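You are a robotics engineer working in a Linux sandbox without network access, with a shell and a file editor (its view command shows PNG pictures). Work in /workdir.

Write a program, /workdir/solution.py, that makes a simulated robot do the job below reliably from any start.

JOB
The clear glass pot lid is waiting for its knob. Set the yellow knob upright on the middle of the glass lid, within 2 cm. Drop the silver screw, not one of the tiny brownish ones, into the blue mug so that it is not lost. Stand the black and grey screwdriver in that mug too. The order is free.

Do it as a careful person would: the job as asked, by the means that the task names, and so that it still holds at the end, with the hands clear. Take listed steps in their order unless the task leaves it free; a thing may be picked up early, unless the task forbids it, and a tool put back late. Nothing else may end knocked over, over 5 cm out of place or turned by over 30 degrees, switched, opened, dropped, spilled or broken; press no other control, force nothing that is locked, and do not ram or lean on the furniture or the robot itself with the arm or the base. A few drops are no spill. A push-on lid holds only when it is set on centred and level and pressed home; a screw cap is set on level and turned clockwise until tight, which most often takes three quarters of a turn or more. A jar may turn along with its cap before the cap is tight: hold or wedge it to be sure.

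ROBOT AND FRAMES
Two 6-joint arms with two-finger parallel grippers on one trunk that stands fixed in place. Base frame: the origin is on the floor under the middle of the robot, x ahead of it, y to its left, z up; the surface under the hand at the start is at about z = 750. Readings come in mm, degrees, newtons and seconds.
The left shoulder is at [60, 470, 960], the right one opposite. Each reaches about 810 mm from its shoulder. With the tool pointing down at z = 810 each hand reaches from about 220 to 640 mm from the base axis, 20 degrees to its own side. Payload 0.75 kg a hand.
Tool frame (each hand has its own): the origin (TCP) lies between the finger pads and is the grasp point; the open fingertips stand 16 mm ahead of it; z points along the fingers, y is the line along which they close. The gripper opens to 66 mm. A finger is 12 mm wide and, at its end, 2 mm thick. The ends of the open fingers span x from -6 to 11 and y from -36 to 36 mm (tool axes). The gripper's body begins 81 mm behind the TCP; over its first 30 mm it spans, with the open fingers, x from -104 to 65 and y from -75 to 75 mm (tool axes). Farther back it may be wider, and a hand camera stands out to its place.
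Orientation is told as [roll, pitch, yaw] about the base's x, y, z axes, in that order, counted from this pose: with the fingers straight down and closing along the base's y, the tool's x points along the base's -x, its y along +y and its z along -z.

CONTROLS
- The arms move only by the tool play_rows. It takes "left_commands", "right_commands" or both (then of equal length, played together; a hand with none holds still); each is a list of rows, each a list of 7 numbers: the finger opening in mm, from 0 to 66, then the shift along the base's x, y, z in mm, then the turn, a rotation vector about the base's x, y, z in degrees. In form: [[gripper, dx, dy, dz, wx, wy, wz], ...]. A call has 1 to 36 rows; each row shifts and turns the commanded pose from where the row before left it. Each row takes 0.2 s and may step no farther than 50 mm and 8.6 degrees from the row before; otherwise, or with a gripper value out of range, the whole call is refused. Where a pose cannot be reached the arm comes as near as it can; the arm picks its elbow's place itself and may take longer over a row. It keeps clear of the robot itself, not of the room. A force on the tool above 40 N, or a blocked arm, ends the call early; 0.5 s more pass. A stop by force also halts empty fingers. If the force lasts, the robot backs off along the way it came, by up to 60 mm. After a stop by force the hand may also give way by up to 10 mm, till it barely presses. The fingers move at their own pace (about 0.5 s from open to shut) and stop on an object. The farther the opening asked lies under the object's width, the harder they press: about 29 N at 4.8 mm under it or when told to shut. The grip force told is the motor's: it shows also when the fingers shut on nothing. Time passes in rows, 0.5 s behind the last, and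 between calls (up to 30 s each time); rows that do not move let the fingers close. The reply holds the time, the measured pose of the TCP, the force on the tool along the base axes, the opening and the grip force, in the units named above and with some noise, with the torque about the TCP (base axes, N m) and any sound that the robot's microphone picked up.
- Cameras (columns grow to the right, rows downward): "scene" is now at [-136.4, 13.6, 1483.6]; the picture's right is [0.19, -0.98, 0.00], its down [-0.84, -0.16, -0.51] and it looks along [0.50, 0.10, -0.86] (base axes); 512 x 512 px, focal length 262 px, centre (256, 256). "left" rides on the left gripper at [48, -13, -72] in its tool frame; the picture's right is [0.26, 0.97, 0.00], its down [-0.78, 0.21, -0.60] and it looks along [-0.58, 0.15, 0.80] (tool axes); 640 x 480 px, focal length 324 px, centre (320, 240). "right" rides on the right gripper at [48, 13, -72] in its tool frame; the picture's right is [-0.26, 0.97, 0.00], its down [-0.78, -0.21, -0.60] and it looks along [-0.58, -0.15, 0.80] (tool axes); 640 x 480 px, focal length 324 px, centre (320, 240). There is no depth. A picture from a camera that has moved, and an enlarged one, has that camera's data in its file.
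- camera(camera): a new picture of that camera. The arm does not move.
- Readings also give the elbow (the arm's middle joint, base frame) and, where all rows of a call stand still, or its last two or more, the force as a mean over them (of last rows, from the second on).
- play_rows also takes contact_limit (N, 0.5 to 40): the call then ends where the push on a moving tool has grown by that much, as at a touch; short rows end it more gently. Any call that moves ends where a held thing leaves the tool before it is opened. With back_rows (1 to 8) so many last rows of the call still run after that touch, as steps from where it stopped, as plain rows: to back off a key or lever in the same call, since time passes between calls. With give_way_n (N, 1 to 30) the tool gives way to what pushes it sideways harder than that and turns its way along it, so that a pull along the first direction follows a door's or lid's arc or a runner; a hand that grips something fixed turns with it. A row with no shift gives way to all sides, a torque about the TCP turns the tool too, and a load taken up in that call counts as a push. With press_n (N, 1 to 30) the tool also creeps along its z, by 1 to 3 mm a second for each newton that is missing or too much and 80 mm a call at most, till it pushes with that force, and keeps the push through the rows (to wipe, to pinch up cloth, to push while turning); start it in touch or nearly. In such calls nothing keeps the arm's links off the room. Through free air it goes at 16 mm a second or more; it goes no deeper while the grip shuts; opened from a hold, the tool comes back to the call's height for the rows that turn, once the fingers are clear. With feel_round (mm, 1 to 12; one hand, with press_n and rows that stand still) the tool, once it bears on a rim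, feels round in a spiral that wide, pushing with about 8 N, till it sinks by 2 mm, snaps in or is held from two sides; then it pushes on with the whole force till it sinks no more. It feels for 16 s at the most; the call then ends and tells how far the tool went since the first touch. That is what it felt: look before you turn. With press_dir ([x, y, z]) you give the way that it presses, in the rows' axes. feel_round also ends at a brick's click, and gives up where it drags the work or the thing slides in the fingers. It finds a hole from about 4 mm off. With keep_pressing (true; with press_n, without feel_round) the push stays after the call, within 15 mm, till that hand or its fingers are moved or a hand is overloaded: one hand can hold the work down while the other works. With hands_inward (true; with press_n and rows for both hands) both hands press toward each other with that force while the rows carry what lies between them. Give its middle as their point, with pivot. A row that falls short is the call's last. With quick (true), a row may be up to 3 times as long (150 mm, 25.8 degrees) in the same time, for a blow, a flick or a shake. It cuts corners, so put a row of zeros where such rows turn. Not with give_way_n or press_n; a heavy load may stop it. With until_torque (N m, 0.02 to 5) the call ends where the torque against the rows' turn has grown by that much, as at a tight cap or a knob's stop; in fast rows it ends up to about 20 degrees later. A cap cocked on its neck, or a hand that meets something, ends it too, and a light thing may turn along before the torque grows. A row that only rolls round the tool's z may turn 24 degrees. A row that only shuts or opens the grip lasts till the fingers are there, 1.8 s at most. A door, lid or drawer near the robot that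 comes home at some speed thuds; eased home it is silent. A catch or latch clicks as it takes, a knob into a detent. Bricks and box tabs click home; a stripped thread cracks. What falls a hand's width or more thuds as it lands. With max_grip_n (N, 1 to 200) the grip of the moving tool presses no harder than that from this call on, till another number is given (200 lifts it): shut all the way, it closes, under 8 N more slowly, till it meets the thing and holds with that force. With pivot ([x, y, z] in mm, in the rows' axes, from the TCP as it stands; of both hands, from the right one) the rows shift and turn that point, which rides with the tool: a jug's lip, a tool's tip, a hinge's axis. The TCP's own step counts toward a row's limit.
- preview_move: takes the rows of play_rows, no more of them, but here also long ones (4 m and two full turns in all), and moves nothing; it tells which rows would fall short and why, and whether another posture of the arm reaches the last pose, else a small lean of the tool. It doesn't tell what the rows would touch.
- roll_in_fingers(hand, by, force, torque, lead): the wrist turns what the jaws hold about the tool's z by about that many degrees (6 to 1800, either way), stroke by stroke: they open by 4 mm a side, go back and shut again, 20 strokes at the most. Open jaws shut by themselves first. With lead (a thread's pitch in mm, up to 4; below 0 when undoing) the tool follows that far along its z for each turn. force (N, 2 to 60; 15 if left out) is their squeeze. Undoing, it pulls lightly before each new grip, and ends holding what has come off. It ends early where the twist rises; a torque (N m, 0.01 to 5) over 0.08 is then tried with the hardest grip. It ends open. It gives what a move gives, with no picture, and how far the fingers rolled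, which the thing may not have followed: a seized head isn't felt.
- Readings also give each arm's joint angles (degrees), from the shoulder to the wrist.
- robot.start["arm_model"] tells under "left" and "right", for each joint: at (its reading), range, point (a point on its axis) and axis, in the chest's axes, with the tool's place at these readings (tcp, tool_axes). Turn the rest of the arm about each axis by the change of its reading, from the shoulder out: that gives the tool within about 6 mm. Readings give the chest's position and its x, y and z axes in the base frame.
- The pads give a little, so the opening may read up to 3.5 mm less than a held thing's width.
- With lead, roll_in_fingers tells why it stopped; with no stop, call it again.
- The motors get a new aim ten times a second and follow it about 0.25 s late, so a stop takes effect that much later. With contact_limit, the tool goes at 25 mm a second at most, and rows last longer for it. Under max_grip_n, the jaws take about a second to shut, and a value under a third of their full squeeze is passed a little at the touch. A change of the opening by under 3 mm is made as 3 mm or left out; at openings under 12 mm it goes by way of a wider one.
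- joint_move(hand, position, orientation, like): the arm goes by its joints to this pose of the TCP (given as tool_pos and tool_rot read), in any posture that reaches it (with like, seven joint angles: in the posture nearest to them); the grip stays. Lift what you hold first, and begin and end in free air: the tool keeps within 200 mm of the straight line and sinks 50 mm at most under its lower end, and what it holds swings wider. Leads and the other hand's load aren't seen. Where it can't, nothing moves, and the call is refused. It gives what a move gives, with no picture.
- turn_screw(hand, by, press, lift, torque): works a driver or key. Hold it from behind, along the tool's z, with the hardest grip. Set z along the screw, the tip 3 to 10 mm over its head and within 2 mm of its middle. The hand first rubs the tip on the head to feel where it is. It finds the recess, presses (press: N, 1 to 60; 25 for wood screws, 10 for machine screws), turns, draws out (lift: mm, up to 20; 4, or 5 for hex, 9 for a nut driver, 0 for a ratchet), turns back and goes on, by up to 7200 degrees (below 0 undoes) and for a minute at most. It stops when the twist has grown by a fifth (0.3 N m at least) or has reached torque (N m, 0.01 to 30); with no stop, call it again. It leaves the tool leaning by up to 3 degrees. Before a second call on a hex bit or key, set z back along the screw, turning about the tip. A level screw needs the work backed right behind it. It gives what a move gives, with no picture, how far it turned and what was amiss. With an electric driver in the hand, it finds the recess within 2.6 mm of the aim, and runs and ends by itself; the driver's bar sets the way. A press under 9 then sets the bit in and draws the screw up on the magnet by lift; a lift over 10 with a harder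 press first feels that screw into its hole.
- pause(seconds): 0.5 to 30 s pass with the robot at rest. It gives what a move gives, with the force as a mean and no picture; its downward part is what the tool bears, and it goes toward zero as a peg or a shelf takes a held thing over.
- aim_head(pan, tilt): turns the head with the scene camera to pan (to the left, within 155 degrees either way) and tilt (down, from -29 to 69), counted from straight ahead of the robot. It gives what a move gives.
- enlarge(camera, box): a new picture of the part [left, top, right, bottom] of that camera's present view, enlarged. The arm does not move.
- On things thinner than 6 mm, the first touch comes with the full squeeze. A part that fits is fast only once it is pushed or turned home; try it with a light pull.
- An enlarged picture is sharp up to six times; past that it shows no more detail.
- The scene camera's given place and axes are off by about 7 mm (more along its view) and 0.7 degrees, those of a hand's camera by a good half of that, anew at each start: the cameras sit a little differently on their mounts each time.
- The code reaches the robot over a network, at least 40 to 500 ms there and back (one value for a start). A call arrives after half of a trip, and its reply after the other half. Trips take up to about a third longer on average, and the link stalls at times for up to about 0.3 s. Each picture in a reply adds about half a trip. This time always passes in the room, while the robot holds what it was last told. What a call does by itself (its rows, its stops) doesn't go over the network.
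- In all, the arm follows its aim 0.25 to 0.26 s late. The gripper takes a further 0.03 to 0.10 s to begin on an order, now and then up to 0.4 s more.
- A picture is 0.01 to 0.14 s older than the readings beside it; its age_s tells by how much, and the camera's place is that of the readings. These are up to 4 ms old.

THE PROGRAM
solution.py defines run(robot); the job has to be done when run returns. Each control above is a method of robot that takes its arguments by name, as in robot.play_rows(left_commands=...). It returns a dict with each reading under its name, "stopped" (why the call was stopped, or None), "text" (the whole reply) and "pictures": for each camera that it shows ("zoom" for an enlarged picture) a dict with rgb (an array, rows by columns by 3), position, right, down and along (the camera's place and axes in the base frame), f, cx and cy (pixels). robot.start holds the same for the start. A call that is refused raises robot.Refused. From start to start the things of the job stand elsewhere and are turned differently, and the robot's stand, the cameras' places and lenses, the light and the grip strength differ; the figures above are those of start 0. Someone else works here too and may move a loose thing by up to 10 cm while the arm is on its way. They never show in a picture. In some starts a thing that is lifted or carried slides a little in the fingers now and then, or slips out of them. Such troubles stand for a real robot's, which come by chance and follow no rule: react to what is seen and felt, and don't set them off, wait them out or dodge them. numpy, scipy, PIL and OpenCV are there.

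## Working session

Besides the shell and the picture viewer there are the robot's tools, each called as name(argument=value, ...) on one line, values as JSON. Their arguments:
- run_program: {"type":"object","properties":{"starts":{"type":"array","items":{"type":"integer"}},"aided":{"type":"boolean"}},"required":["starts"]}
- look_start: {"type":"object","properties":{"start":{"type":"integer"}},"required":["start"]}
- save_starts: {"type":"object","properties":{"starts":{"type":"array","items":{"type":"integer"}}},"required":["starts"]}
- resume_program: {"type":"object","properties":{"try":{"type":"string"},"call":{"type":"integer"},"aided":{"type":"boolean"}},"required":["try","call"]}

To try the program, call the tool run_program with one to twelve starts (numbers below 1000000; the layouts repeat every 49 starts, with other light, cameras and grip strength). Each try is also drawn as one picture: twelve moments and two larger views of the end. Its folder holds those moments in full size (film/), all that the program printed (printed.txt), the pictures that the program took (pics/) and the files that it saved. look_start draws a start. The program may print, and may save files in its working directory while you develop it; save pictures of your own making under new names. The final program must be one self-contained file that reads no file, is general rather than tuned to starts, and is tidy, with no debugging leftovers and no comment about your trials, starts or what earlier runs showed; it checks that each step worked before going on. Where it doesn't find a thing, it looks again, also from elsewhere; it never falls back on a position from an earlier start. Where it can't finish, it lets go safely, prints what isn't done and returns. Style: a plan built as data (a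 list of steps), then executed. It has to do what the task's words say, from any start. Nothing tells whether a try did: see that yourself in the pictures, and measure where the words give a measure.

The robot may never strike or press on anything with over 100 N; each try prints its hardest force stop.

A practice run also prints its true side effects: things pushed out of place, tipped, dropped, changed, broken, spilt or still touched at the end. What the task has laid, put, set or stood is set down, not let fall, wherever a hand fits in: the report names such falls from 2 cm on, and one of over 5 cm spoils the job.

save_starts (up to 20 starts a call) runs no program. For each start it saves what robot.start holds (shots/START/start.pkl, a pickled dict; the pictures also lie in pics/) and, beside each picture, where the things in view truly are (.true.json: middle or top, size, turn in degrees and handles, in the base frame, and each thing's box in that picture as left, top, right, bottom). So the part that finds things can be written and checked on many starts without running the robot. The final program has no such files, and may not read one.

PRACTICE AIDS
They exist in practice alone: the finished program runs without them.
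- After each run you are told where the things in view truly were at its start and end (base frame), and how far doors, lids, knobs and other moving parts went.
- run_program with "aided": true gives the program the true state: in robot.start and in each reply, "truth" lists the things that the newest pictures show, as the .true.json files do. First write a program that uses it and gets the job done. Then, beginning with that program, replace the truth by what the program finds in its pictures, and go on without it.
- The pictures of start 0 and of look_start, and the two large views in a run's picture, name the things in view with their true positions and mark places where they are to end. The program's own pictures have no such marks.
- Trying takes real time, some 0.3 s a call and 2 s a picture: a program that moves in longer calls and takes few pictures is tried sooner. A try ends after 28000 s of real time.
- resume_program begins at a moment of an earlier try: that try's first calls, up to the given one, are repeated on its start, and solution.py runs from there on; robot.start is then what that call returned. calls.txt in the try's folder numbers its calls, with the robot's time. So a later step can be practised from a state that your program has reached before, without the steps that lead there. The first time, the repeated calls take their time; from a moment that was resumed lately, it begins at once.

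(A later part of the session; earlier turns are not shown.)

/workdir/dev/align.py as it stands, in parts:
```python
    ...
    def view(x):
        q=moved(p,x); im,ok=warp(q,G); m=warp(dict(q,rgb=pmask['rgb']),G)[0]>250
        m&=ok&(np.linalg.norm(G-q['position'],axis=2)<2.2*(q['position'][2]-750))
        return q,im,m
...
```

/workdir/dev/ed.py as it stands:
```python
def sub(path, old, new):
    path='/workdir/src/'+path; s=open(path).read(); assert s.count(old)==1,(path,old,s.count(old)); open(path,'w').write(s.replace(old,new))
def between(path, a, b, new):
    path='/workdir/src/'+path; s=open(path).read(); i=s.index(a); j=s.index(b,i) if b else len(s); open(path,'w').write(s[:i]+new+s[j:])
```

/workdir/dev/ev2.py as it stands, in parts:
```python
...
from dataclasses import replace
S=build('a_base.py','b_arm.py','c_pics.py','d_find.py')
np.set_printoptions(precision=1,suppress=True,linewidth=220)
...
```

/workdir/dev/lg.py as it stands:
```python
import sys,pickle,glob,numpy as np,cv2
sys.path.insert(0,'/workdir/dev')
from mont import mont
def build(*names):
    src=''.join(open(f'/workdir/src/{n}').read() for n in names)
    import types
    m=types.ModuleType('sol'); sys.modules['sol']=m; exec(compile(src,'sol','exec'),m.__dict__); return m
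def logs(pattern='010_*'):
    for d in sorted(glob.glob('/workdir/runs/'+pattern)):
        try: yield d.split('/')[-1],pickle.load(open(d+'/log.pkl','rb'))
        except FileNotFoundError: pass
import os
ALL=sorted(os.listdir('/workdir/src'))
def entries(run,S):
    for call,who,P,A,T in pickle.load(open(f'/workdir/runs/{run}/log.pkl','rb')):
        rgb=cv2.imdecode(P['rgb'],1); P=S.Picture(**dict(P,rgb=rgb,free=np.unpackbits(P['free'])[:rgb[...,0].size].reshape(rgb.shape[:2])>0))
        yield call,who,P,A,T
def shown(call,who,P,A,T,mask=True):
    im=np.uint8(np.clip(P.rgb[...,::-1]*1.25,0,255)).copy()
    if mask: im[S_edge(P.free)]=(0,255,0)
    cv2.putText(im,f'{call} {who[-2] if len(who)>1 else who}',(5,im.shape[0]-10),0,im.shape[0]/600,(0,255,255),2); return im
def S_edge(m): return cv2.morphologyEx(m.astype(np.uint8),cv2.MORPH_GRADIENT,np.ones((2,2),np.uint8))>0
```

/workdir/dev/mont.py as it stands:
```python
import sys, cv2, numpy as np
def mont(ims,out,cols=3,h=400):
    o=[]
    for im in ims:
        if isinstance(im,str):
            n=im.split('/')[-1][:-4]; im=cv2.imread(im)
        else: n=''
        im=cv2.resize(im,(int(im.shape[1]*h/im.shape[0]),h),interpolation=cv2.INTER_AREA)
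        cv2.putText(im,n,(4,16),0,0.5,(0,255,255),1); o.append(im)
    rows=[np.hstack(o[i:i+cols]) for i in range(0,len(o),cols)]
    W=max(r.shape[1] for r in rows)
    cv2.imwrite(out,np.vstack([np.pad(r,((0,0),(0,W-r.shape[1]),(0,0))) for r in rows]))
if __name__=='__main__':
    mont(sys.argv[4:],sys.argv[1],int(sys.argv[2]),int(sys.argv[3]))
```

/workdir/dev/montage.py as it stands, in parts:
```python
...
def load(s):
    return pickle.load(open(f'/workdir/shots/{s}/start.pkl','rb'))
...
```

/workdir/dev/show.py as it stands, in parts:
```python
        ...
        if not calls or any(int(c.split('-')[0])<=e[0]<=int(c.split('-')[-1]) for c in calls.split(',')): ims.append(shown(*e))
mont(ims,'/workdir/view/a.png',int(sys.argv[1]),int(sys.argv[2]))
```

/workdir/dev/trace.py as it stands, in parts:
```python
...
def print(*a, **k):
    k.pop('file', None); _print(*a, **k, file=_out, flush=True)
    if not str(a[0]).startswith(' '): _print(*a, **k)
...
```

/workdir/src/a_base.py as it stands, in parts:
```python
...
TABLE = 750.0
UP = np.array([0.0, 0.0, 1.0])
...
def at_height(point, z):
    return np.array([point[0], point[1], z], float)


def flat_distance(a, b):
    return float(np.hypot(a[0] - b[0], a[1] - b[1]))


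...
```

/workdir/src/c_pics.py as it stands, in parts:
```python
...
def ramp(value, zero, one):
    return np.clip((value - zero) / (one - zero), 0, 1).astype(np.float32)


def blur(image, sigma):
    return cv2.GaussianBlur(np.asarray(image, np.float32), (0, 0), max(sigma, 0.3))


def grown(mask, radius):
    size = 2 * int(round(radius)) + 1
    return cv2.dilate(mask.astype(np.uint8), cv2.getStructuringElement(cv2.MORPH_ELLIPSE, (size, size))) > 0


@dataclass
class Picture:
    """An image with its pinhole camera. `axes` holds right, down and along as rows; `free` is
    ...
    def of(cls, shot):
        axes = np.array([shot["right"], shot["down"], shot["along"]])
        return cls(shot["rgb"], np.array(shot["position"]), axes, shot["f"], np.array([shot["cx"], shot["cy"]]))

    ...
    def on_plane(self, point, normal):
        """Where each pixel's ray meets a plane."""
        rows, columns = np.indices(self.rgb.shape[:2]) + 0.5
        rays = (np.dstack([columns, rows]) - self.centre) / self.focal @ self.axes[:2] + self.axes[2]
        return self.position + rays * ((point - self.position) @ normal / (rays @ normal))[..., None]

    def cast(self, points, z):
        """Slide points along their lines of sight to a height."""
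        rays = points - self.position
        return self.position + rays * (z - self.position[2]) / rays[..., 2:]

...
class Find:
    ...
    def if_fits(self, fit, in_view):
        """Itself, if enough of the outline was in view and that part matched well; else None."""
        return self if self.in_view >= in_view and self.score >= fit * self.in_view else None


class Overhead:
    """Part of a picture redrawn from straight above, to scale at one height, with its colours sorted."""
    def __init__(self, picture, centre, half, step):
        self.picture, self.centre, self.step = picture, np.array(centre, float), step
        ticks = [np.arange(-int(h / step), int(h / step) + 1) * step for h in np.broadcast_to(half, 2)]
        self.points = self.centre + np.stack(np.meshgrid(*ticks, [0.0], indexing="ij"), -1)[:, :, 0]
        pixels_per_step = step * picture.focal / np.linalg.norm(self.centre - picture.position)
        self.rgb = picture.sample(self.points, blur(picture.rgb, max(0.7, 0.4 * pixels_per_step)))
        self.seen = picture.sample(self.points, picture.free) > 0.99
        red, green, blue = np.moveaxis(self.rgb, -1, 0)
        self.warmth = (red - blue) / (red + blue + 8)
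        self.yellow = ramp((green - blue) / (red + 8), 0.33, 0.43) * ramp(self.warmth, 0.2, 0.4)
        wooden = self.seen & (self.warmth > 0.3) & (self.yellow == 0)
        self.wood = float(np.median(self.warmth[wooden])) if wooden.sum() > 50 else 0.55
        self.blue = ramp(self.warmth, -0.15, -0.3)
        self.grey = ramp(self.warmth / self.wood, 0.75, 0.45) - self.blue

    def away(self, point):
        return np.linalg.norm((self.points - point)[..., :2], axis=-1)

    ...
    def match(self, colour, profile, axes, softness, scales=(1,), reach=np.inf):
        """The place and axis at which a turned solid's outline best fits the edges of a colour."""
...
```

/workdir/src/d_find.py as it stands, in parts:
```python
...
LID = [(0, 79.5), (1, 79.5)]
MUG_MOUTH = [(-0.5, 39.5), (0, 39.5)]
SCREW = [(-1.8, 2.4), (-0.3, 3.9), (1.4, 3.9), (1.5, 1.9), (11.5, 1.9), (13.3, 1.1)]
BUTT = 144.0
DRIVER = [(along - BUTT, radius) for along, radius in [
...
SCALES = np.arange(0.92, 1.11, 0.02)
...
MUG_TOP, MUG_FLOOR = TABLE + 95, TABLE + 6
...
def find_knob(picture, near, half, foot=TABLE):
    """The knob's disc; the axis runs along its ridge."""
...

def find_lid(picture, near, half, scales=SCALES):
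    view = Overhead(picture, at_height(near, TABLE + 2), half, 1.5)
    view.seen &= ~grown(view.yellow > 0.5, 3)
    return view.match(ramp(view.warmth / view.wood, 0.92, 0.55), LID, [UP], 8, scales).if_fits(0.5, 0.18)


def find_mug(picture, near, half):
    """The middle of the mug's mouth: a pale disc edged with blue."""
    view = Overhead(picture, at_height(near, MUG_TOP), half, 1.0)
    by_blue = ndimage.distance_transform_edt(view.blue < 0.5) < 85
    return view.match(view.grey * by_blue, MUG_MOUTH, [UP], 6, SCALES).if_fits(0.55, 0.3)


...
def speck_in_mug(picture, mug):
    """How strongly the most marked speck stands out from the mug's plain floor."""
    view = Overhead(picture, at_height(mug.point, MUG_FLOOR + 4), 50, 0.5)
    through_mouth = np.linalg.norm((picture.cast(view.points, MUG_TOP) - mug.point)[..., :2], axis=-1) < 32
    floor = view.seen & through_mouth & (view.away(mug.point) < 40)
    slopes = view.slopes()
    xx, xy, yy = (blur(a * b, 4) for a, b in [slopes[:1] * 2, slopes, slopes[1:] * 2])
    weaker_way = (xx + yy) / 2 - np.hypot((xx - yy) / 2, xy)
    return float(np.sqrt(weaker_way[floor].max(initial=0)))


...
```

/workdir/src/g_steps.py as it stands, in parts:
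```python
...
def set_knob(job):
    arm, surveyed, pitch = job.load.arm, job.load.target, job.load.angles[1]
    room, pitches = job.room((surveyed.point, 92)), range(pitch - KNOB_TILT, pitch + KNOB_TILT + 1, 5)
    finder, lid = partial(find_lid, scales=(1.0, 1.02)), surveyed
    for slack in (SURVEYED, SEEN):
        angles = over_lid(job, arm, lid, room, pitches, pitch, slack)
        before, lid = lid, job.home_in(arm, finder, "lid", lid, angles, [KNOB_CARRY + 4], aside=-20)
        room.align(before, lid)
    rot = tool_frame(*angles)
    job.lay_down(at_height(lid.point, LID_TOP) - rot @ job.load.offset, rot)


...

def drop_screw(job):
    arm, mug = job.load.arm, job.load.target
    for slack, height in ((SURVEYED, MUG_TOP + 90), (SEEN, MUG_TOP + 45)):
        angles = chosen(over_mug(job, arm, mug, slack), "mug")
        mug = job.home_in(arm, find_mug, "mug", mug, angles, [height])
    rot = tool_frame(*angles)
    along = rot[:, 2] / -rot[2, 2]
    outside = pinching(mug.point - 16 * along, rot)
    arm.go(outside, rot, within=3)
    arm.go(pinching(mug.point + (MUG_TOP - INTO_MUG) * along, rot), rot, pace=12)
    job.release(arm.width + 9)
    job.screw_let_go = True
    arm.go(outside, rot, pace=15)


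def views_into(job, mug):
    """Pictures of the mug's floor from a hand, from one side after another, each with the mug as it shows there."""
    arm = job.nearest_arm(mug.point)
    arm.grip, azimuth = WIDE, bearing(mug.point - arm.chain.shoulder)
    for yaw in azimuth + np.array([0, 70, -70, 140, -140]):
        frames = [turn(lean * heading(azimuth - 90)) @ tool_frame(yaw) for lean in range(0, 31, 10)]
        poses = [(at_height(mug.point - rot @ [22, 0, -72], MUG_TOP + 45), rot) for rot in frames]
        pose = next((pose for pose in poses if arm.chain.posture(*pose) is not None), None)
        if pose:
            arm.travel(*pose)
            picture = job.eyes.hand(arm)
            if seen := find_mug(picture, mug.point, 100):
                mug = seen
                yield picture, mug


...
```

```bash
cd /workdir && cat runs/020_start28/probe.txt | cut -c1-400
```

```text
left hand would fall short: row 1, 2 (row 1: joint 6 at its end (1 is at the shoulder); short by 18.0 mm and 0.0 degrees; no clear posture reaches the last pose from here)
-180 0 470 ['r1:houlder):18.0', 'r1:houlder):18.0', 'r1:houlder):19.0', 'r1:houlder):20.0', 'r1:houlder):21.0']
left hand would fall short: row 2 (row 2: the arm would meet the robot's body; short by 90.0 mm and 0.0 degrees; no clear posture reaches the last pose from here; it does with the tool turned by [0.0, 30.0, 0.0] degrees about the base axes)
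-180 0 400 ["r2:t's body:90.0", "r2:t's body:64.0", "r2:t's body:55.0", "r2:t's body:34.0", 'ok']
left hand would fall short: row 2 (row 2: the arm would meet the robot's body; short by 36.0 mm and 0.0 degrees; no clear posture reaches the last pose from here; it does with the tool turned by [-11.0, 11.0, 0.0] degrees about the base axes)
-180 0 330 ["r2:t's body:36.0", 'ok', 'ok', 'ok', 'ok']
left hand would fall short: row 2 (row 2: the arm would meet the robot's body; short by 33.0 mm and 0.0 degrees; no clear posture reaches the last pose from here; it does with the tool turned by [-11.0, 11.0, 0.0] degrees about the base axes)
-180 0 200 ["r2:t's body:33.0", 'ok', 'ok', 'ok', 'ok']
-135 0 470 ["r2:t's body:127.0", "r2:t's body:94.0", "r2:t's body:33.0", 'ok', 'ok']
-135 0 400 ["r2:t's body:115.0", "r2:t's body:81.0", 'ok', 'ok', 'ok']
-135 0 330 ["r2:t's body:90.0", "r2:t's body:59.0", "r2:t's body:17.0", 'ok', 'ok']
-135 0 200 ["r2:t's body:90.0", "r2:t's body:59.0", 'ok', 'ok', 'ok']
-90 0 470 ["r2:t's body:139.0", "r2:t's body:97.0", "r2:t's body:50.0", 'ok', 'ok']
-90 0 400 ["r2:t's body:116.0", "r2:t's body:81.0", "r2:t's body:13.0", 'ok', 'ok']
-90 0 330 ["r2:t's body:90.0", "r2:t's body:70.0", 'ok', 'ok', 'ok']
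-90 0 200 ["r2:t's body:90.0", "r2:t's body:70.0", 'ok', 'ok', 'ok']
-45 0 470 ["r2:t's body:124.0", "r2:t's body:86.0", "r2:t's body:22.0", 'ok', 'ok']
-45 0 400 ["r2:t's body:89.0", "r2:t's body:63.0", "r2:t's body:23.0", 'ok', 'ok']
-45 0 330 ["r2:t's body:89.0", "r2:t's body:63.0", "r2:t's body:24.0", 'ok', 'ok']
-45 0 200 ["r2:t's body:90.0", "r2:t's body:61.0", "r2:t's body:18.0", 'ok', 'ok']
0 0 470 ["r2:t's body:74.0", "r2:t's body:51.0", 'ok', 'ok', 'ok']
0 0 400 ["r2:t's body:47.0", 'ok', 'ok', 'ok', 'ok']
0 0 330 ["r2:t's body:33.0", 'ok', 'ok', 'ok', 'ok']
0 0 200 ["r2:t's body:32.0", 'ok', 'ok', 'ok', 'ok']
45 0 470 ["r2:t's body:132.0", "r2:t's body:92.0", "r2:t's body:14.0", 'ok', 'ok']
45 0 400 ["r2:t's body:117.0", "r2:t's body:81.0", "r2:t's body:22.0", 'ok', 'ok']
45 0 330 ["r2:t's body:90.0", "r2:t's body:63.0", "r2:t's body:23.0", 'ok', 'ok']
45 0 200 ["r2:t's body:90.0", "r2:t's body:61.0", "r2:t's body:11.0", 'ok', 'ok']
90 0 470 ["r2:t's body:135.0", "r2:t's body:97.0", "r2:t's body:54.0", 'ok', 'ok']
90 0 400 ["r2:t's body:115.0", "r2:t's body:81.0", "r2:t's body:33.0", 'ok', 'ok']
90 0 330 ["r2:t's body:89.0", "r2:t's body:70.0", 'ok', 'ok', 'ok']
90 0 200 ["r2:t's body:90.0", "r2:t's body:69.0", 'ok', 'ok', 'ok']
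135 0 470 ["r2:t's body:119.0", "r2:t's body:86.0", "r2:t's body:35.0", 'ok', 'ok']
135 0 400 ["r2:t's body:91.0", "r2:t's body:59.0", "r2:t's body:42.0", 'ok', 'ok']
135 0 330 ['r1:houlder):22.0', "r2:t's body:58.0", "r2:t's body:17.0", 'ok', 'ok']
135 0 200 ['r1:houlder):114.0', 'r1:houlder):98.0', 'r1:houlder):88.0', 'r1:houlder):76.0', 'r1:houlder):65.0']
```

```bash
cd /workdir && grep -h "speck" runs/01[678]*/trace.txt | tr -d '\n' | cut -c1-900; echo; grep -n "speck" runs/018_start28/trace.txt; cat > /tmp/t2.py <<'E'
import sys; sys.path.insert(0,'/workdir/dev')
from lg import *
S=build(*ALL)
ims=[]
for run in sorted(os.listdir('/workdir/runs')):
    if run[:3] not in ('016','017','018'): continue
    for call,who,P,A,T in entries(run,S):
        if 'views_into' in who:
            m=S.find_mug(P,np.array(T['mug']['centre']),100)
            if not m: continue
            v=S.Overhead(P,S.at_height(m.point,S.MUG_FLOOR+4),50,0.5)
            im=np.uint8(np.clip(v.rgb[...,::-1]*1.3,0,255)).copy()
            cv2.putText(im,f'{run[2:3]}/{run[9:]} {S.speck_in_mug(P,m):.3f}',(2,15),0,0.5,(0,255,255),1); ims.append(im)
mont(ims,'/workdir/view/a.png',7,220)
E
python3 /tmp/t2.py
```

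```text
   speck 0.20480476319789886   speck 0.21916316449642181   speck 0.13360215723514557   speck 0.11589875817298889   speck 0.20470799505710602   speck 0.16270337998867035   speck 0.1636158525943756   speck 0.18708273768424988   speck 0.14547739923000336   [168] speck 0.238   [345] speck 0.217   [130] speck 0.088   [132] speck 0.209   [274] speck 0.135   [139] speck 0.235   [248] speck 0.241   [120] speck 0.205   [194] speck 0.124   [231] speck 0.268   [180] speck 0.141

152:   [194] speck 0.124
```

View /workdir/view/a.png

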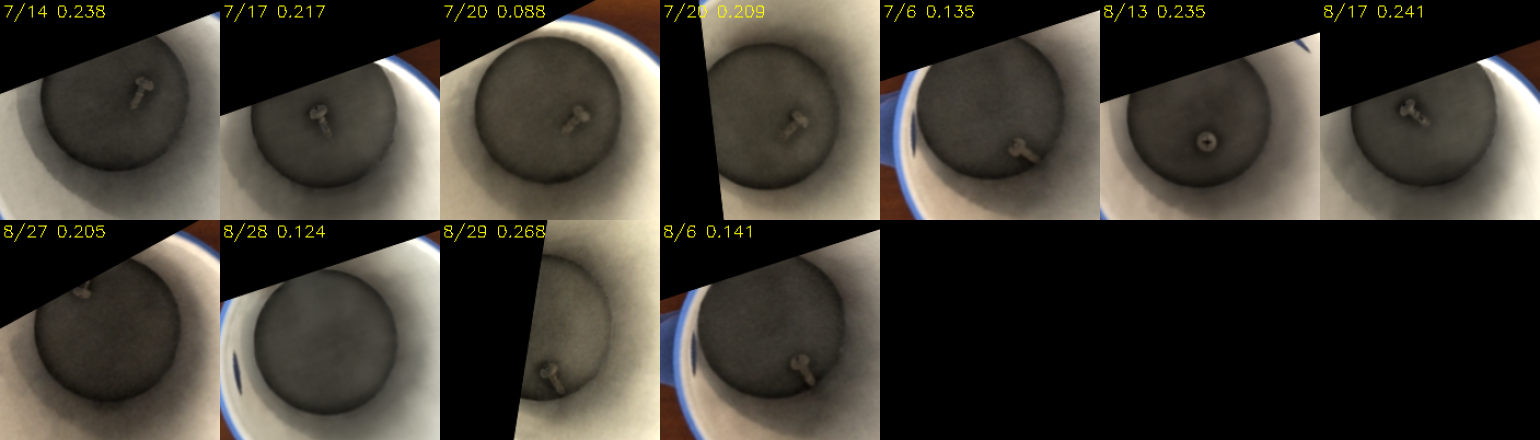

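```bash
cd /workdir && python3 - <<'E'
import sys; sys.path.insert(0,'dev')
from ed import *
sub('d_find.py','''    floor = view.seen & through_mouth & (view.away(mug.point) < 40)
''','''    floor = through_mouth & (view.away(mug.point) < 40) & ~grown(~view.seen | (view.blue > 0.2), 10)
''')
E
python3 /tmp/t2.py
```

```text
(no output)
```

View /workdir/view/a.png

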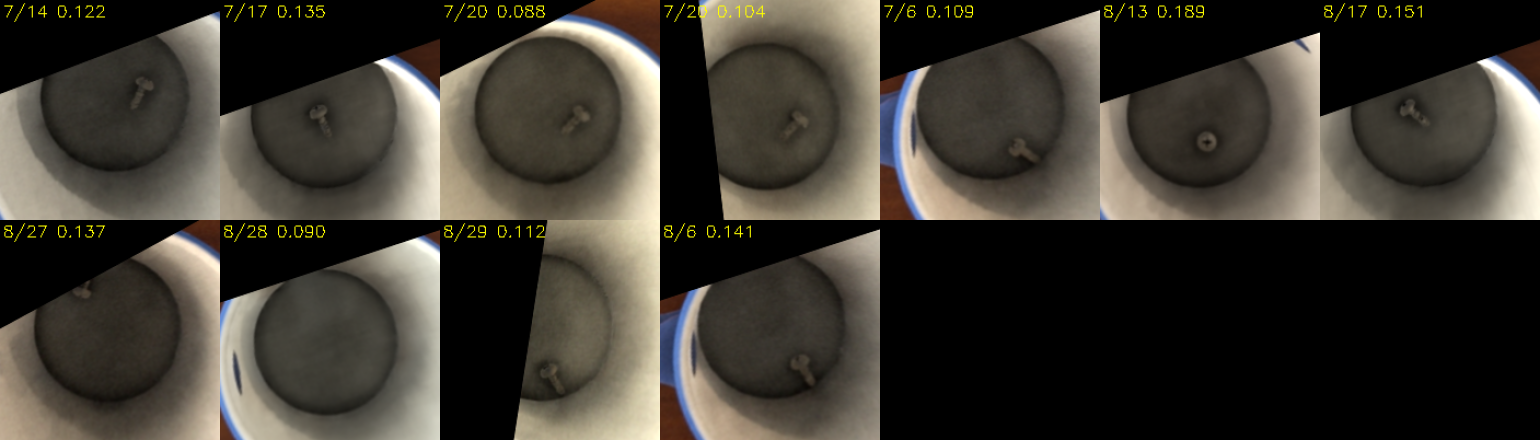

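```bash
cd /workdir && python3 - <<'E'
import sys; sys.path.insert(0,'dev')
from ed import *
between('d_find.py','def speck_in_mug','def detail_in_mouth','''def speck_in_mug(picture, mug):
    """How much brighter the brightest speck on the mug's dark floor is than what surrounds it."""
    view = Overhead(picture, at_height(mug.point, MUG_FLOOR + 4), 55, 0.5)
    light = np.where(grown(~view.seen, 4), np.float32(6), blur(np.log(view.rgb.mean(-1) + 8), 1))
    around = cv2.morphologyEx(light, cv2.MORPH_OPEN, cv2.getStructuringElement(cv2.MORPH_ELLIPSE, (21, 21)))
    through_mouth = np.linalg.norm((picture.cast(view.points, MUG_TOP) - mug.point)[..., :2], axis=-1) < 33
    floor = view.seen & through_mouth & (view.away(mug.point) < 40) & ~grown(~view.seen, 10)
    if not floor.any():
        return 0.0
    dark = around < np.percentile(around[floor], 30) + 0.25
    return float(blur(light - around, 2.5)[floor & dark].max())


''')
E
cat > /tmp/t2.py <<'E'
import sys; sys.path.insert(0,'/workdir/dev')
from lg import *
S=build(*ALL)
ims=[]
for key in ('views_into','drop_screw'):
  for run in sorted(os.listdir('/workdir/runs')):
    if run[:3] not in sys.argv[1:] or not os.path.exists(f'/workdir/runs/{run}/log.pkl'): continue
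    for call,who,P,A,T in entries(run,S):
        if key in who:
            m=S.find_mug(P,np.array(T['mug']['centre']),100)
            if not m: continue
            v=S.Overhead(P,S.at_height(m.point,S.MUG_FLOOR+4),50,0.5)
            im=np.uint8(np.clip(v.rgb[...,::-1]*1.3,0,255)).copy()
            cv2.putText(im,f'{run[2:3]}/{run[9:]} {S.speck_in_mug(P,m):.3f}',(2,20),0,0.7,(0,255,255),2); ims.append(im)
mont(ims,'/workdir/view/a.png',10,150)
E
python3 /tmp/t2.py 016 017 018
```

```text
(no output)
```

View /workdir/view/a.png

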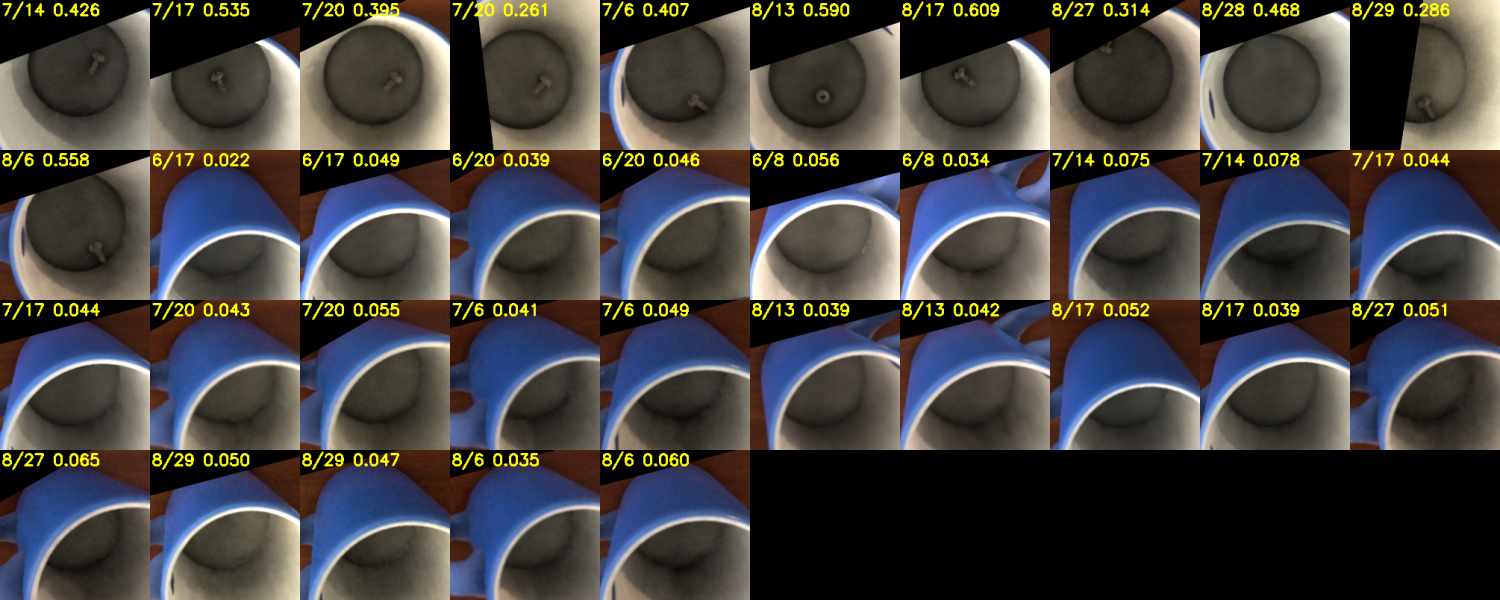

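```bash
cd /workdir && python3 - <<'E'
import sys; sys.path.insert(0,'dev')
from ed import *
between('d_find.py','def speck_in_mug','def detail_in_mouth','''def speck_in_mug(picture, mug):
    """How much brighter the brightest speck on the mug's dark floor is than what surrounds it."""
    view = Overhead(picture, at_height(mug.point, MUG_FLOOR + 4), 55, 0.5)
    light = blur(np.log(view.rgb.mean(-1) + 8), 1)
    view.seen &= np.linalg.norm((picture.cast(view.points, MUG_TOP) - mug.point)[..., :2], axis=-1) < 33
    middle = view.match(-light, MUG_BOTTOM, [UP], 2, SCALES, reach=15).point
    floor = ~grown(~view.seen, 4) & (view.away(middle) < 30)
    around = cv2.morphologyEx(light, cv2.MORPH_OPEN, cv2.getStructuringElement(cv2.MORPH_ELLIPSE, (21, 21)))
    return float(blur(light - around, 2.5)[floor].max(initial=0))


''')
sub('d_find.py','MUG_MOUTH = [(-0.5, 39.5), (0, 39.5)]\n','MUG_MOUTH = [(-0.5, 39.5), (0, 39.5)]\nMUG_BOTTOM = [(-0.5, 33), (0, 33)]\n')
E
python3 /tmp/t2.py 016 017 018
```

```text
(no output)
```

View /workdir/view/a.png

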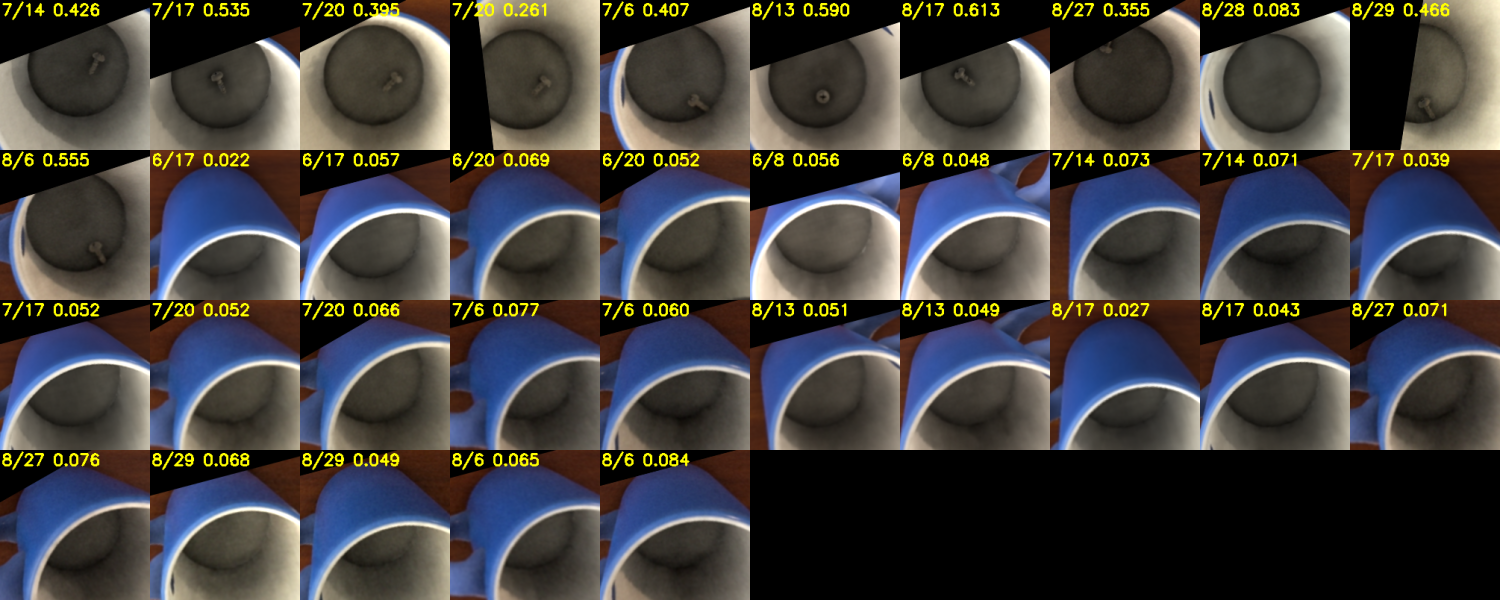

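```bash
cd /workdir && cat > /tmp/t3.py <<'E'
import sys; sys.path.insert(0,'/workdir/dev')
from lg import *
S=build(*ALL)
np.set_printoptions(precision=2,suppress=True,linewidth=200)
for run in sorted(os.listdir('/workdir/runs')):
    if run[:3] not in sys.argv[1:] or not os.path.exists(f'/workdir/runs/{run}/log.pkl'): continue
    n=0
    for call,who,P,A,T in entries(run,S):
        if 'pick_knob' in who and n<2:
            n+=1
            c=np.array(T['lid knob']['centre']); c[2]=753
            v=S.Overhead(P,c,70,1.0)
            f=v.match(v.yellow,S.KNOB,[S.UP],5,S.SCALES)
            d=v.away(f.point); r,g,b=np.moveaxis(v.rgb,-1,0)
            hue=(g-b)/(r-b+4); sat=(r-b)/(r+8)
            i=(d<21)&v.seen; o=(d>45)&v.seen&(v.warmth>0.2)
            print(run,call,f'{f.score:.2f}','hue in',np.percentile(hue[i],[2,20,50]),'out',np.percentile(hue[o],[50,90,98]),'sat in',np.percentile(sat[i],[2,20]),'gb',np.percentile((g-b)[i],[2,20,50]).round(),np.percentile((g-b)[o],[50,98]).round())
E
python3 /tmp/t3.py 017 018; cat dev/ev3.py | head -60
```

```text
017_start13 64 0.74 hue in [0.51 0.54 0.56] out [0.24 0.32 0.37] sat in [0.55 0.79] gb [49. 63. 77.] [10. 23.]
017_start13 67 0.81 hue in [0.51 0.54 0.59] out [0.26 0.38 0.41] sat in [0.68 0.77] gb [56. 76. 99.] [12. 31.]
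017_start14 45 0.68 hue in [0.54 0.57 0.59] out [0.25 0.41 0.44] sat in [0.67 0.78] gb [55. 73. 91.] [12. 32.]
017_start14 47 0.68 hue in [0.54 0.57 0.59] out [0.25 0.41 0.43] sat in [0.64 0.79] gb [52. 71. 89.] [12. 31.]
017_start17 52 0.72 hue in [0.56 0.59 0.63] out [0.32 0.39 0.42] sat in [0.68 0.78] gb [ 60.  75. 114.] [18. 32.]
017_start17 54 0.70 hue in [0.56 0.58 0.63] out [0.31 0.39 0.43] sat in [0.67 0.78] gb [ 65.  78. 118.] [19. 34.]
017_start20 58 0.79 hue in [0.53 0.55 0.6 ] out [0.27 0.32 0.34] sat in [0.65 0.78] gb [57. 70. 97.] [14. 24.]
017_start20 60 0.80 hue in [0.52 0.55 0.6 ] out [0.27 0.32 0.34] sat in [0.63 0.78] gb [ 59.  75. 103.] [15. 25.]
017_start28 52 0.75 hue in [0.54 0.58 0.61] out [0.29 0.4  0.42] sat in [0.54 0.77] gb [59. 77. 92.] [16. 30.]
017_start28 54 0.67 hue in [0.55 0.59 0.62] out [0.29 0.41 0.44] sat in [0.56 0.8 ] gb [63. 78. 94.] [15. 31.]
017_start6 58 0.75 hue in [0.5  0.53 0.57] out [0.26 0.31 0.34] sat in [0.79 0.85] gb [ 73.  84. 101.] [15. 27.]
017_start6 60 0.77 hue in [0.49 0.53 0.57] out [0.26 0.32 0.35] sat in [0.79 0.85] gb [ 71.  84. 105.] [16. 29.]
018_start13 36 0.78 hue in [0.52 0.54 0.57] out [0.25 0.33 0.37] sat in [0.6  0.79] gb [54. 70. 85.] [12. 24.]
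018_start13 39 0.85 hue in [0.52 0.55 0.58] out [0.26 0.37 0.4 ] sat in [0.7  0.81] gb [54. 73. 90.] [13. 28.]
018_start17 31 0.68 hue in [0.54 0.58 0.62] out [0.32 0.39 0.42] sat in [0.56 0.8 ] gb [53. 68. 91.] [17. 30.]
018_start17 33 0.64 hue in [0.55 0.57 0.59] out [0.3  0.39 0.43] sat in [0.51 0.81] gb [56. 66. 76.] [15. 32.]
018_start27 30 0.76 hue in [0.48 0.52 0.56] out [0.26 0.31 0.33] sat in [0.74 0.79] gb [50. 70. 89.] [14. 22.]
018_start27 32 0.80 hue in [0.48 0.52 0.56] out [0.27 0.31 0.33] sat in [0.73 0.78] gb [50. 73. 97.] [16. 24.]
018_start28 30 0.74 hue in [0.54 0.58 0.61] out [0.29 0.39 0.42] sat in [0.53 0.77] gb [57. 77. 92.] [15. 30.]
018_start28 32 0.66 hue in [0.55 0.59 0.62] out [0.29 0.41 0.44] sat in [0.55 0.8 ] gb [59. 77. 91.] [15. 30.]
018_start29 30 0.56 hue in [0.51 0.54 0.56] out [0.29 0.32 0.33] sat in [0.37 0.69] gb [51. 67. 81.] [16. 22.]
018_start29 32 0.48 hue in [0.51 0.55 0.57] out [0.29 0.32 0.34] sat in [0.31 0.73] gb [54. 71. 88.] [17. 24.]
018_start6 30 0.72 hue in [0.51 0.54 0.58] out [0.26 0.31 0.34] sat in [0.79 0.85] gb [ 81.  94. 113.] [16. 30.]
018_start6 32 0.73 hue in [0.5  0.53 0.57] out [0.26 0.32 0.35] sat in [0.77 0.85] gb [ 74.  88. 109.] [16. 30.]
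import sys,glob; sys.path.insert(0,'/workdir/dev')
from lg import *
S=build(*ALL)
np.set_printoptions(precision=2,suppress=True,linewidth=220)
def local(view,img):
    k=img[::4,::4]; return cv2.resize(cv2.medianBlur(np.uint8(np.clip(k,0,255)),21),img.shape[::-1]).astype(np.float32)
def c0(v): return v.grey
def c1(v):
    a=local(v,200*v.warmth)/200; return S.ramp(1-v.warmth/np.maximum(a,0.15),0.2,0.5)
def c2(v):
    b=v.rgb.mean(-1); a=local(v,b); return np.maximum(c1(v),S.ramp(np.abs(np.log((b+8)/(a+8))),0.2,0.5))
def c3(v):
    b=v.rgb[...,2]; a=local(v,b); return np.maximum(c1(v),S.ramp(np.log((b+8)/(a+8)),0.15,0.5))
ST=[(13.3, [-S.UP]), (1.8, [S.UP]), (3.8, [axis - 0.17 * S.UP for axis in S.level_axes(0, 180, 10)])]
res=[]
for run in sorted(glob.glob('/workdir/runs/01[5-9]_*')):
  run=run.split('/')[-1]
  for call,who,P,A,T in entries(run,S):
    if not A or not any('screw' in w for w in who) or 'drop_screw' in who or 'screw_is' in ' '.join(who) or 'silver screw' not in T: continue
    t=T['silver screw']
    if t['centre'][2]>759 or A[1][2]>900: continue
    sp=[s for s in S.screw_spots(P,np.array(t['centre'],float),45) if s.score>20]
    p=sp[0].point if sp else S.at_height(A[1]+A[2]@S.PINCH,757)
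    if not sp and A[1][2]>795: continue
    true=0 if t['tilt']<30 else 2
    row=[]
    for c in (c0,c1,c2,c3):
        sc=[]
        for h,axes in ST:
            v=S.Overhead(P,P.cast(p,750+h),22,0.25); sc.append(v.match(c(v),S.SCREW,[a/np.linalg.norm(a) for a in axes],1.5,reach=12).score)
        row+= [sc[true],sc[true]-max(s for i,s in enumerate(sc) if i!=true)]
    res.append([true,A[1][2]]+row)
    if row[1]<0.04 or row[0]<0.56: print(run,call,true,int(A[1][2]),np.array(row))
res=np.array(res)
for st in (0,2):
  for lo,hi in ((850,999),(0,850)):
    r=res[(res[:,0]==st)&(res[:,1]>lo)&(res[:,1]<hi)][:,2:]; print(st,lo,len(r),'min',r.min(0),'mean',r.mean(0))
```

```bash
cd /workdir && python3 - <<'E'
import sys; sys.path.insert(0,'dev')
from ed import *
sub('c_pics.py','''        self.yellow = ramp((green - blue) / (red + 8), 0.33, 0.43) * ramp(self.warmth, 0.2, 0.4)
''','''        rich = ramp((green - blue) / (red + 8), 0.33, 0.43) * ramp(self.warmth, 0.2, 0.4)
        hue = (green - blue) / np.maximum(red - blue, 8)
        glaring = ramp(hue, 0.45, 0.52) * ramp(self.warmth, 0.16, 0.26) * ramp(green - blue, 38, 52)
        self.yellow = np.maximum(rich, glaring)
''')
E
cat > /tmp/t4.py <<'E'
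import sys; sys.path.insert(0,'/workdir/dev')
from lg import *
S=build(*ALL)
np.set_printoptions(precision=1,suppress=True,linewidth=200)
def lid2(P,near,half,scales):
    v=S.Overhead(P,S.at_height(near,752),half,1.5)
    v.seen&=~S.grown(v.yellow>0.5,3)
    w=S.blur(v.warmth*v.seen,2)
    wood=np.clip(cv2.dilate(w,cv2.getStructuringElement(cv2.MORPH_ELLIPSE,(31,31))),0.4*v.wood,v.wood)
    return v.match(S.ramp(v.warmth/wood,0.9,0.55),S.LID,[S.UP],8,scales)
def lid1(P,near,half,scales):
    v=S.Overhead(P,S.at_height(near,752),half,1.5)
    v.seen&=~S.grown(v.yellow>0.5,3)
    return v.match(S.ramp(v.warmth/v.wood,0.92,0.55),S.LID,[S.UP],8,scales)
for run in sorted(os.listdir('/workdir/runs')):
    if run[:3] not in sys.argv[1:] or not os.path.exists(f'/workdir/runs/{run}/log.pkl'): continue
    ks=[]
    for call,who,P,A,T in entries(run,S):
        if 'pick_knob' in who:
            f=S.find_knob(P,np.array(T['lid knob']['centre']),80); ks.append(f and round(f.score,2))
        if 'set_knob' in who:
            c=np.array(T['glass lid']['centre'])
            print(run,call,*[f'{(f.point-c)[:2]} {f.score/f.in_view:.2f} v{f.in_view:.2f} |' for f in (lid1(P,c,170,(1,1.02)),lid2(P,c,170,(1,1.02)),lid2(P,c,170,(0.97,1,1.03,1.06)))])
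    print('   knob',ks[:9])
E
python3 /tmp/t4.py 016 017 018
```

```text
   knob [0.96, 0.9, 0.82, 0.87, 0.94, 0.94, 0.86, 0.91, 0.88]
   knob []
016_start20 31 [-3.  3.] 0.92 v0.46 | [-3.  3.] 0.97 v0.46 | [-3.  3.] 0.97 v0.46 |
016_start20 33 [-3.  3.] 0.90 v0.50 | [-3.  3.] 0.96 v0.50 | [-3.  3.] 0.96 v0.50 |
   knob [0.96, 0.95, 0.89]
016_start8 46 [ 1.5 -1.5] 0.78 v0.30 | [ 1.5 -1.5] 0.83 v0.30 | [ 1.5 -1.5] 0.83 v0.30 |
016_start8 48 [-1.5 -1.5] 0.89 v0.46 | [-3.  -1.5] 0.92 v0.45 | [-6.  -1.5] 0.92 v0.46 |
   knob [0.84, 0.98, 0.33, 0.97, 0.98, 0.95]
017_start13 82 [ 1.5 -3. ] 0.79 v0.41 | [ 1.5 -3. ] 0.96 v0.41 | [ 1.5 -3. ] 0.96 v0.41 |
017_start13 84 [ 0. -3.] 0.85 v0.50 | [-1.5 -3. ] 1.02 v0.50 | [-1.5 -3. ] 1.02 v0.50 |
   knob [0.95, 0.83, 0.8]
017_start14 63 [ 4.5 -4.5] 0.93 v0.47 | [ 4.5 -4.5] 0.97 v0.47 | [ 4.5 -4.5] 0.99 v0.46 |
017_start14 65 [ 3.  -4.5] 0.91 v0.46 | [ 3.  -4.5] 0.97 v0.46 | [ 4.5 -4.5] 0.97 v0.46 |
   knob [0.77, 0.79, 0.73]
017_start17 69 [-6.  3.] 0.88 v0.33 | [-6.  3.] 0.88 v0.33 | [-9.  3.] 0.88 v0.34 |
017_start17 71 [-3.   1.5] 1.00 v0.48 | [-3.   1.5] 1.02 v0.48 | [-6.  3.] 1.00 v0.49 |
017_start17 113 [-6.  3.] 1.00 v0.38 | [-6.  3.] 0.99 v0.38 | [-9.  3.] 1.00 v0.39 |
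017_start17 115 [-4.5  1.5] 1.00 v0.49 | [-3.   1.5] 1.02 v0.49 | [-3.   1.5] 1.02 v0.49 |
017_start17 157 [-6.  3.] 0.97 v0.36 | [-6.  3.] 0.97 v0.36 | [-9.  3.] 0.98 v0.37 |
017_start17 159 [-4.5  1.5] 0.99 v0.48 | [-3.   1.5] 1.02 v0.48 | [-6.  3.] 1.01 v0.49 |
017_start17 198 [-6.  3.] 0.93 v0.36 | [-6.  3.] 0.93 v0.36 | [-9.  3.] 0.94 v0.37 |
017_start17 200 [-3.   1.5] 1.00 v0.48 | [-3.   1.5] 1.02 v0.48 | [-6.  3.] 1.01 v0.49 |
017_start17 241 [-6.  3.] 0.98 v0.38 | [-6.  3.] 0.97 v0.38 | [-9.  3.] 0.99 v0.39 |
017_start17 243 [-3.   1.5] 1.00 v0.49 | [-3.   1.5] 1.03 v0.49 | [-6.  3.] 1.01 v0.50 |
   knob [0.82, 0.81, 0.79, 0.83, 0.82, 0.8, 0.81, 0.8, 0.76]
017_start20 75 [-3.  3.] 0.93 v0.45 | [-3.  3.] 0.97 v0.45 | [-3.  3.] 0.97 v0.45 |
017_start20 77 [-3.  3.] 0.90 v0.50 | [-3.  3.] 0.97 v0.50 | [-3.  3.] 0.97 v0.50 |
   knob [0.97, 0.96, 0.9]
017_start28 107 [-1.5 -1.5] 0.80 v0.48 | [-1.5 -1.5] 0.90 v0.48 | [-1.5 -1.5] 0.90 v0.48 |
017_start28 109 [-3.  -1.5] 0.93 v0.48 | [-3.  -1.5] 1.07 v0.48 | [-3.  -1.5] 1.07 v0.48 |
   knob [0.92, 0.82, 0.74, 0.92, 0.81, 0.75]
017_start6 76 [-3.   1.5] 0.82 v0.41 | [-3.   1.5] 0.87 v0.41 | [-7.5  4.5] 0.99 v0.41 |
017_start6 78 [-1.5  4.5] 0.79 v0.47 | [-1.5  4.5] 0.93 v0.47 | [-4.5  6. ] 0.94 v0.48 |
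   knob [0.85, 0.87, 0.82]
018_start13 64 [3. 3.] 0.92 v0.36 | [3. 3.] 0.97 v0.36 | [3. 3.] 0.97 v0.36 |
018_start13 66 [3. 3.] 0.90 v0.45 | [1.5 3. ] 0.98 v0.45 | [1.5 3. ] 0.98 v0.45 |
   knob [0.98, 0.96, 0.89]
018_start17 83 [12.  -1.5] 0.83 v0.31 | [10.5 -1.5] 0.82 v0.32 | [10.5 -4.5] 0.82 v0.34 |
018_start17 85 [0. 6.] 0.84 v0.52 | [0. 6.] 0.95 v0.52 | [0. 6.] 0.95 v0.52 |
018_start17 129 [0. 3.] 0.80 v0.37 | [0. 3.] 0.88 v0.37 | [0. 3.] 0.88 v0.37 |
018_start17 131 [4.5 1.5] 0.70 v0.54 | [4.5 1.5] 0.93 v0.54 | [4.5 1.5] 0.92 v0.54 |
   knob [0.77, 0.8, 0.84, 0.8, 0.82, 0.79, 0.81, 0.83, 0.67]
018_start27 51 [-1.5  1.5] 0.83 v0.41 | [-1.5  1.5] 0.89 v0.41 | [-1.5  1.5] 0.89 v0.41 |
018_start27 53 [-1.5  1.5] 0.83 v0.42 | [-1.5  1.5] 0.88 v0.42 | [-1.5  1.5] 0.88 v0.42 |
   knob [0.94, 0.96, 0.94]
   knob [0.92, 0.82, 0.78, 0.9, 0.81, 0.78, 0.9, 0.88, 0.82]
018_start29 65 [-4.5 -3. ] 0.40 v0.42 | [-6.  -1.5] 0.56 v0.43 | [-7.5 -1.5] 0.68 v0.42 |
018_start29 106 [  1.5 -12. ] 0.62 v0.39 | [  1.5 -12. ] 0.66 v0.39 | [  1.5 -10.5] 0.65 v0.42 |
018_start29 108 [ 4.5 -7.5] 0.93 v0.48 | [ 4.5 -7.5] 0.94 v0.48 | [ 3.  -7.5] 0.93 v0.48 |
   knob [0.78, 0.69, 0.82, 0.85, 0.85, 0.83, 0.86, 0.85]
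018_start6 50 [-3.   1.5] 0.75 v0.43 | [-3.   1.5] 0.83 v0.43 | [-6.  3.] 0.99 v0.44 |
018_start6 52 [-1.5  4.5] 0.77 v0.48 | [-1.5  4.5] 0.98 v0.48 | [-4.5  6. ] 0.99 v0.49 |
   knob [0.81, 0.82, 0.8]
```

```bash
cd /workdir && python3 - <<'E'
import sys; sys.path.insert(0,'dev')
from ed import *
between('d_find.py','def find_lid','def find_mug','''def find_lid(picture, near, half, scales=SCALES):
    """The glass makes the wood under it paler than the wood next to it."""
    view = Overhead(picture, at_height(near, TABLE + 2), half, 1.5)
    view.seen &= ~grown(view.yellow > 0.5, 3)
    wood = np.clip(cv2.dilate(blur(view.warmth * view.seen, 2), disc(15)), 0.4 * view.wood, view.wood)
    return view.match(ramp(view.warmth / wood, 0.9, 0.55), LID, [UP], 8, scales).if_fits(0.55, 0.18)


''')
sub('d_find.py','cv2.getStructuringElement(cv2.MORPH_ELLIPSE, (21, 21))','disc(10)')
between('c_pics.py','def grown','@dataclass\nclass Picture','''def disc(radius):
    return cv2.getStructuringElement(cv2.MORPH_ELLIPSE, (2 * round(radius) + 1,) * 2)


def grown(mask, radius):
    return cv2.dilate(mask.astype(np.uint8), disc(radius)) > 0


''')
sub('g_steps.py','scales=(1.0, 1.02)','scales=(0.98, 1.0, 1.02)')
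E
ls shots | head -50 | tr '\n' ' '; ls shots/5 shots/5/pics; ls dev; cat > /tmp/t5.py <<'E'
import sys; sys.path.insert(0,'/workdir/dev')
from lg import *
import json
S=build(*ALL)
np.set_printoptions(precision=0,suppress=True,linewidth=200)
for s in sorted(map(int,os.listdir('/workdir/shots'))):
    st=pickle.load(open(f'/workdir/shots/{s}/start.pkl','rb'))
    P=S.Picture.of(st['pictures']['scene']); P.free=P.on_plane(S.DECK_TOP*S.UP,S.UP)[...,0]>S.DECK_FRONT
    tj=json.load(open(glob.glob(f'/workdir/shots/{s}/pics/*scene*.true.json')[0]))
    T={t['name']:t for t in (tj if isinstance(tj,list) else tj['things'])}
    o=[]
    for n,fn in (('lid knob',S.find_knob),('glass lid',S.find_lid)):
        f=fn(P,S.BENCH,S.BENCH_HALF)
        o.append(f and n in T and f'{S.flat_distance(f.point,T[n]["centre"]):.0f}/{f.score:.2f}')
    print(s,*o,end=' | ')
E
python3 /tmp/t5.py
```

```text
0 1 10 11 12 13 14 15 16 17 18 19 2 20 21 22 23 24 25 26 27 28 29 3 30 31 32 33 34 4 5 6 7 8 9 shots/5:
pics
start.pkl

shots/5/pics:
000_left.json
000_left.png
000_left.true.json
000_right.json
000_right.png
000_right.true.json
000_scene.json
000_scene.png
000_scene.true.json
a0.txt
a8.txt
align.py
ed.py
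ev1.py
ev2.py
ev3.py
fake.py
fr.py
kin.py
lg.py
mont.py
montage.py
ortho.py
show.py
t1.py
trace.py
0 6/0.58 9/0.83 | 1 None 6/0.79 | 2 None 14/0.72 | 3 20/0.61 19/0.82 | 4 None 14/0.75 | 5 3/0.57 4/0.76 | 6 30/0.60 32/0.75 | 7 0/0.70 4/0.82 | 8 None 29/0.65 | 9 None 5/0.82 | 10 20/0.56 19/0.77 | 11 4/0.60 4/0.79 | 12 9/0.58 10/0.73 | 13 None 23/0.83 | 14 7/0.28 9/0.86 | 15 8/0.55 9/0.77 | 16 8/0.70 7/0.78 | 17 None 32/0.71 | 18 11/0.64 11/0.70 | 19 None 8/0.55 | 20 None 16/0.72 | 21 11/0.58 8/0.83 | 22 22/0.58 19/0.72 | 23 13/0.59 18/0.78 | 24 None 21/0.76 | 25 8/0.57 None | 26 19/0.70 19/0.75 | 27 4/0.62 2/0.78 | 28 6/0.41 6/0.86 | 29 None 12/0.68 | 30 None 8/0.66 | 31 15/0.71 16/0.77 | 32 14/0.56 16/0.71 | 33 6/0.58 6/0.77 | 34 7/0.63 9/0.70 | 
```

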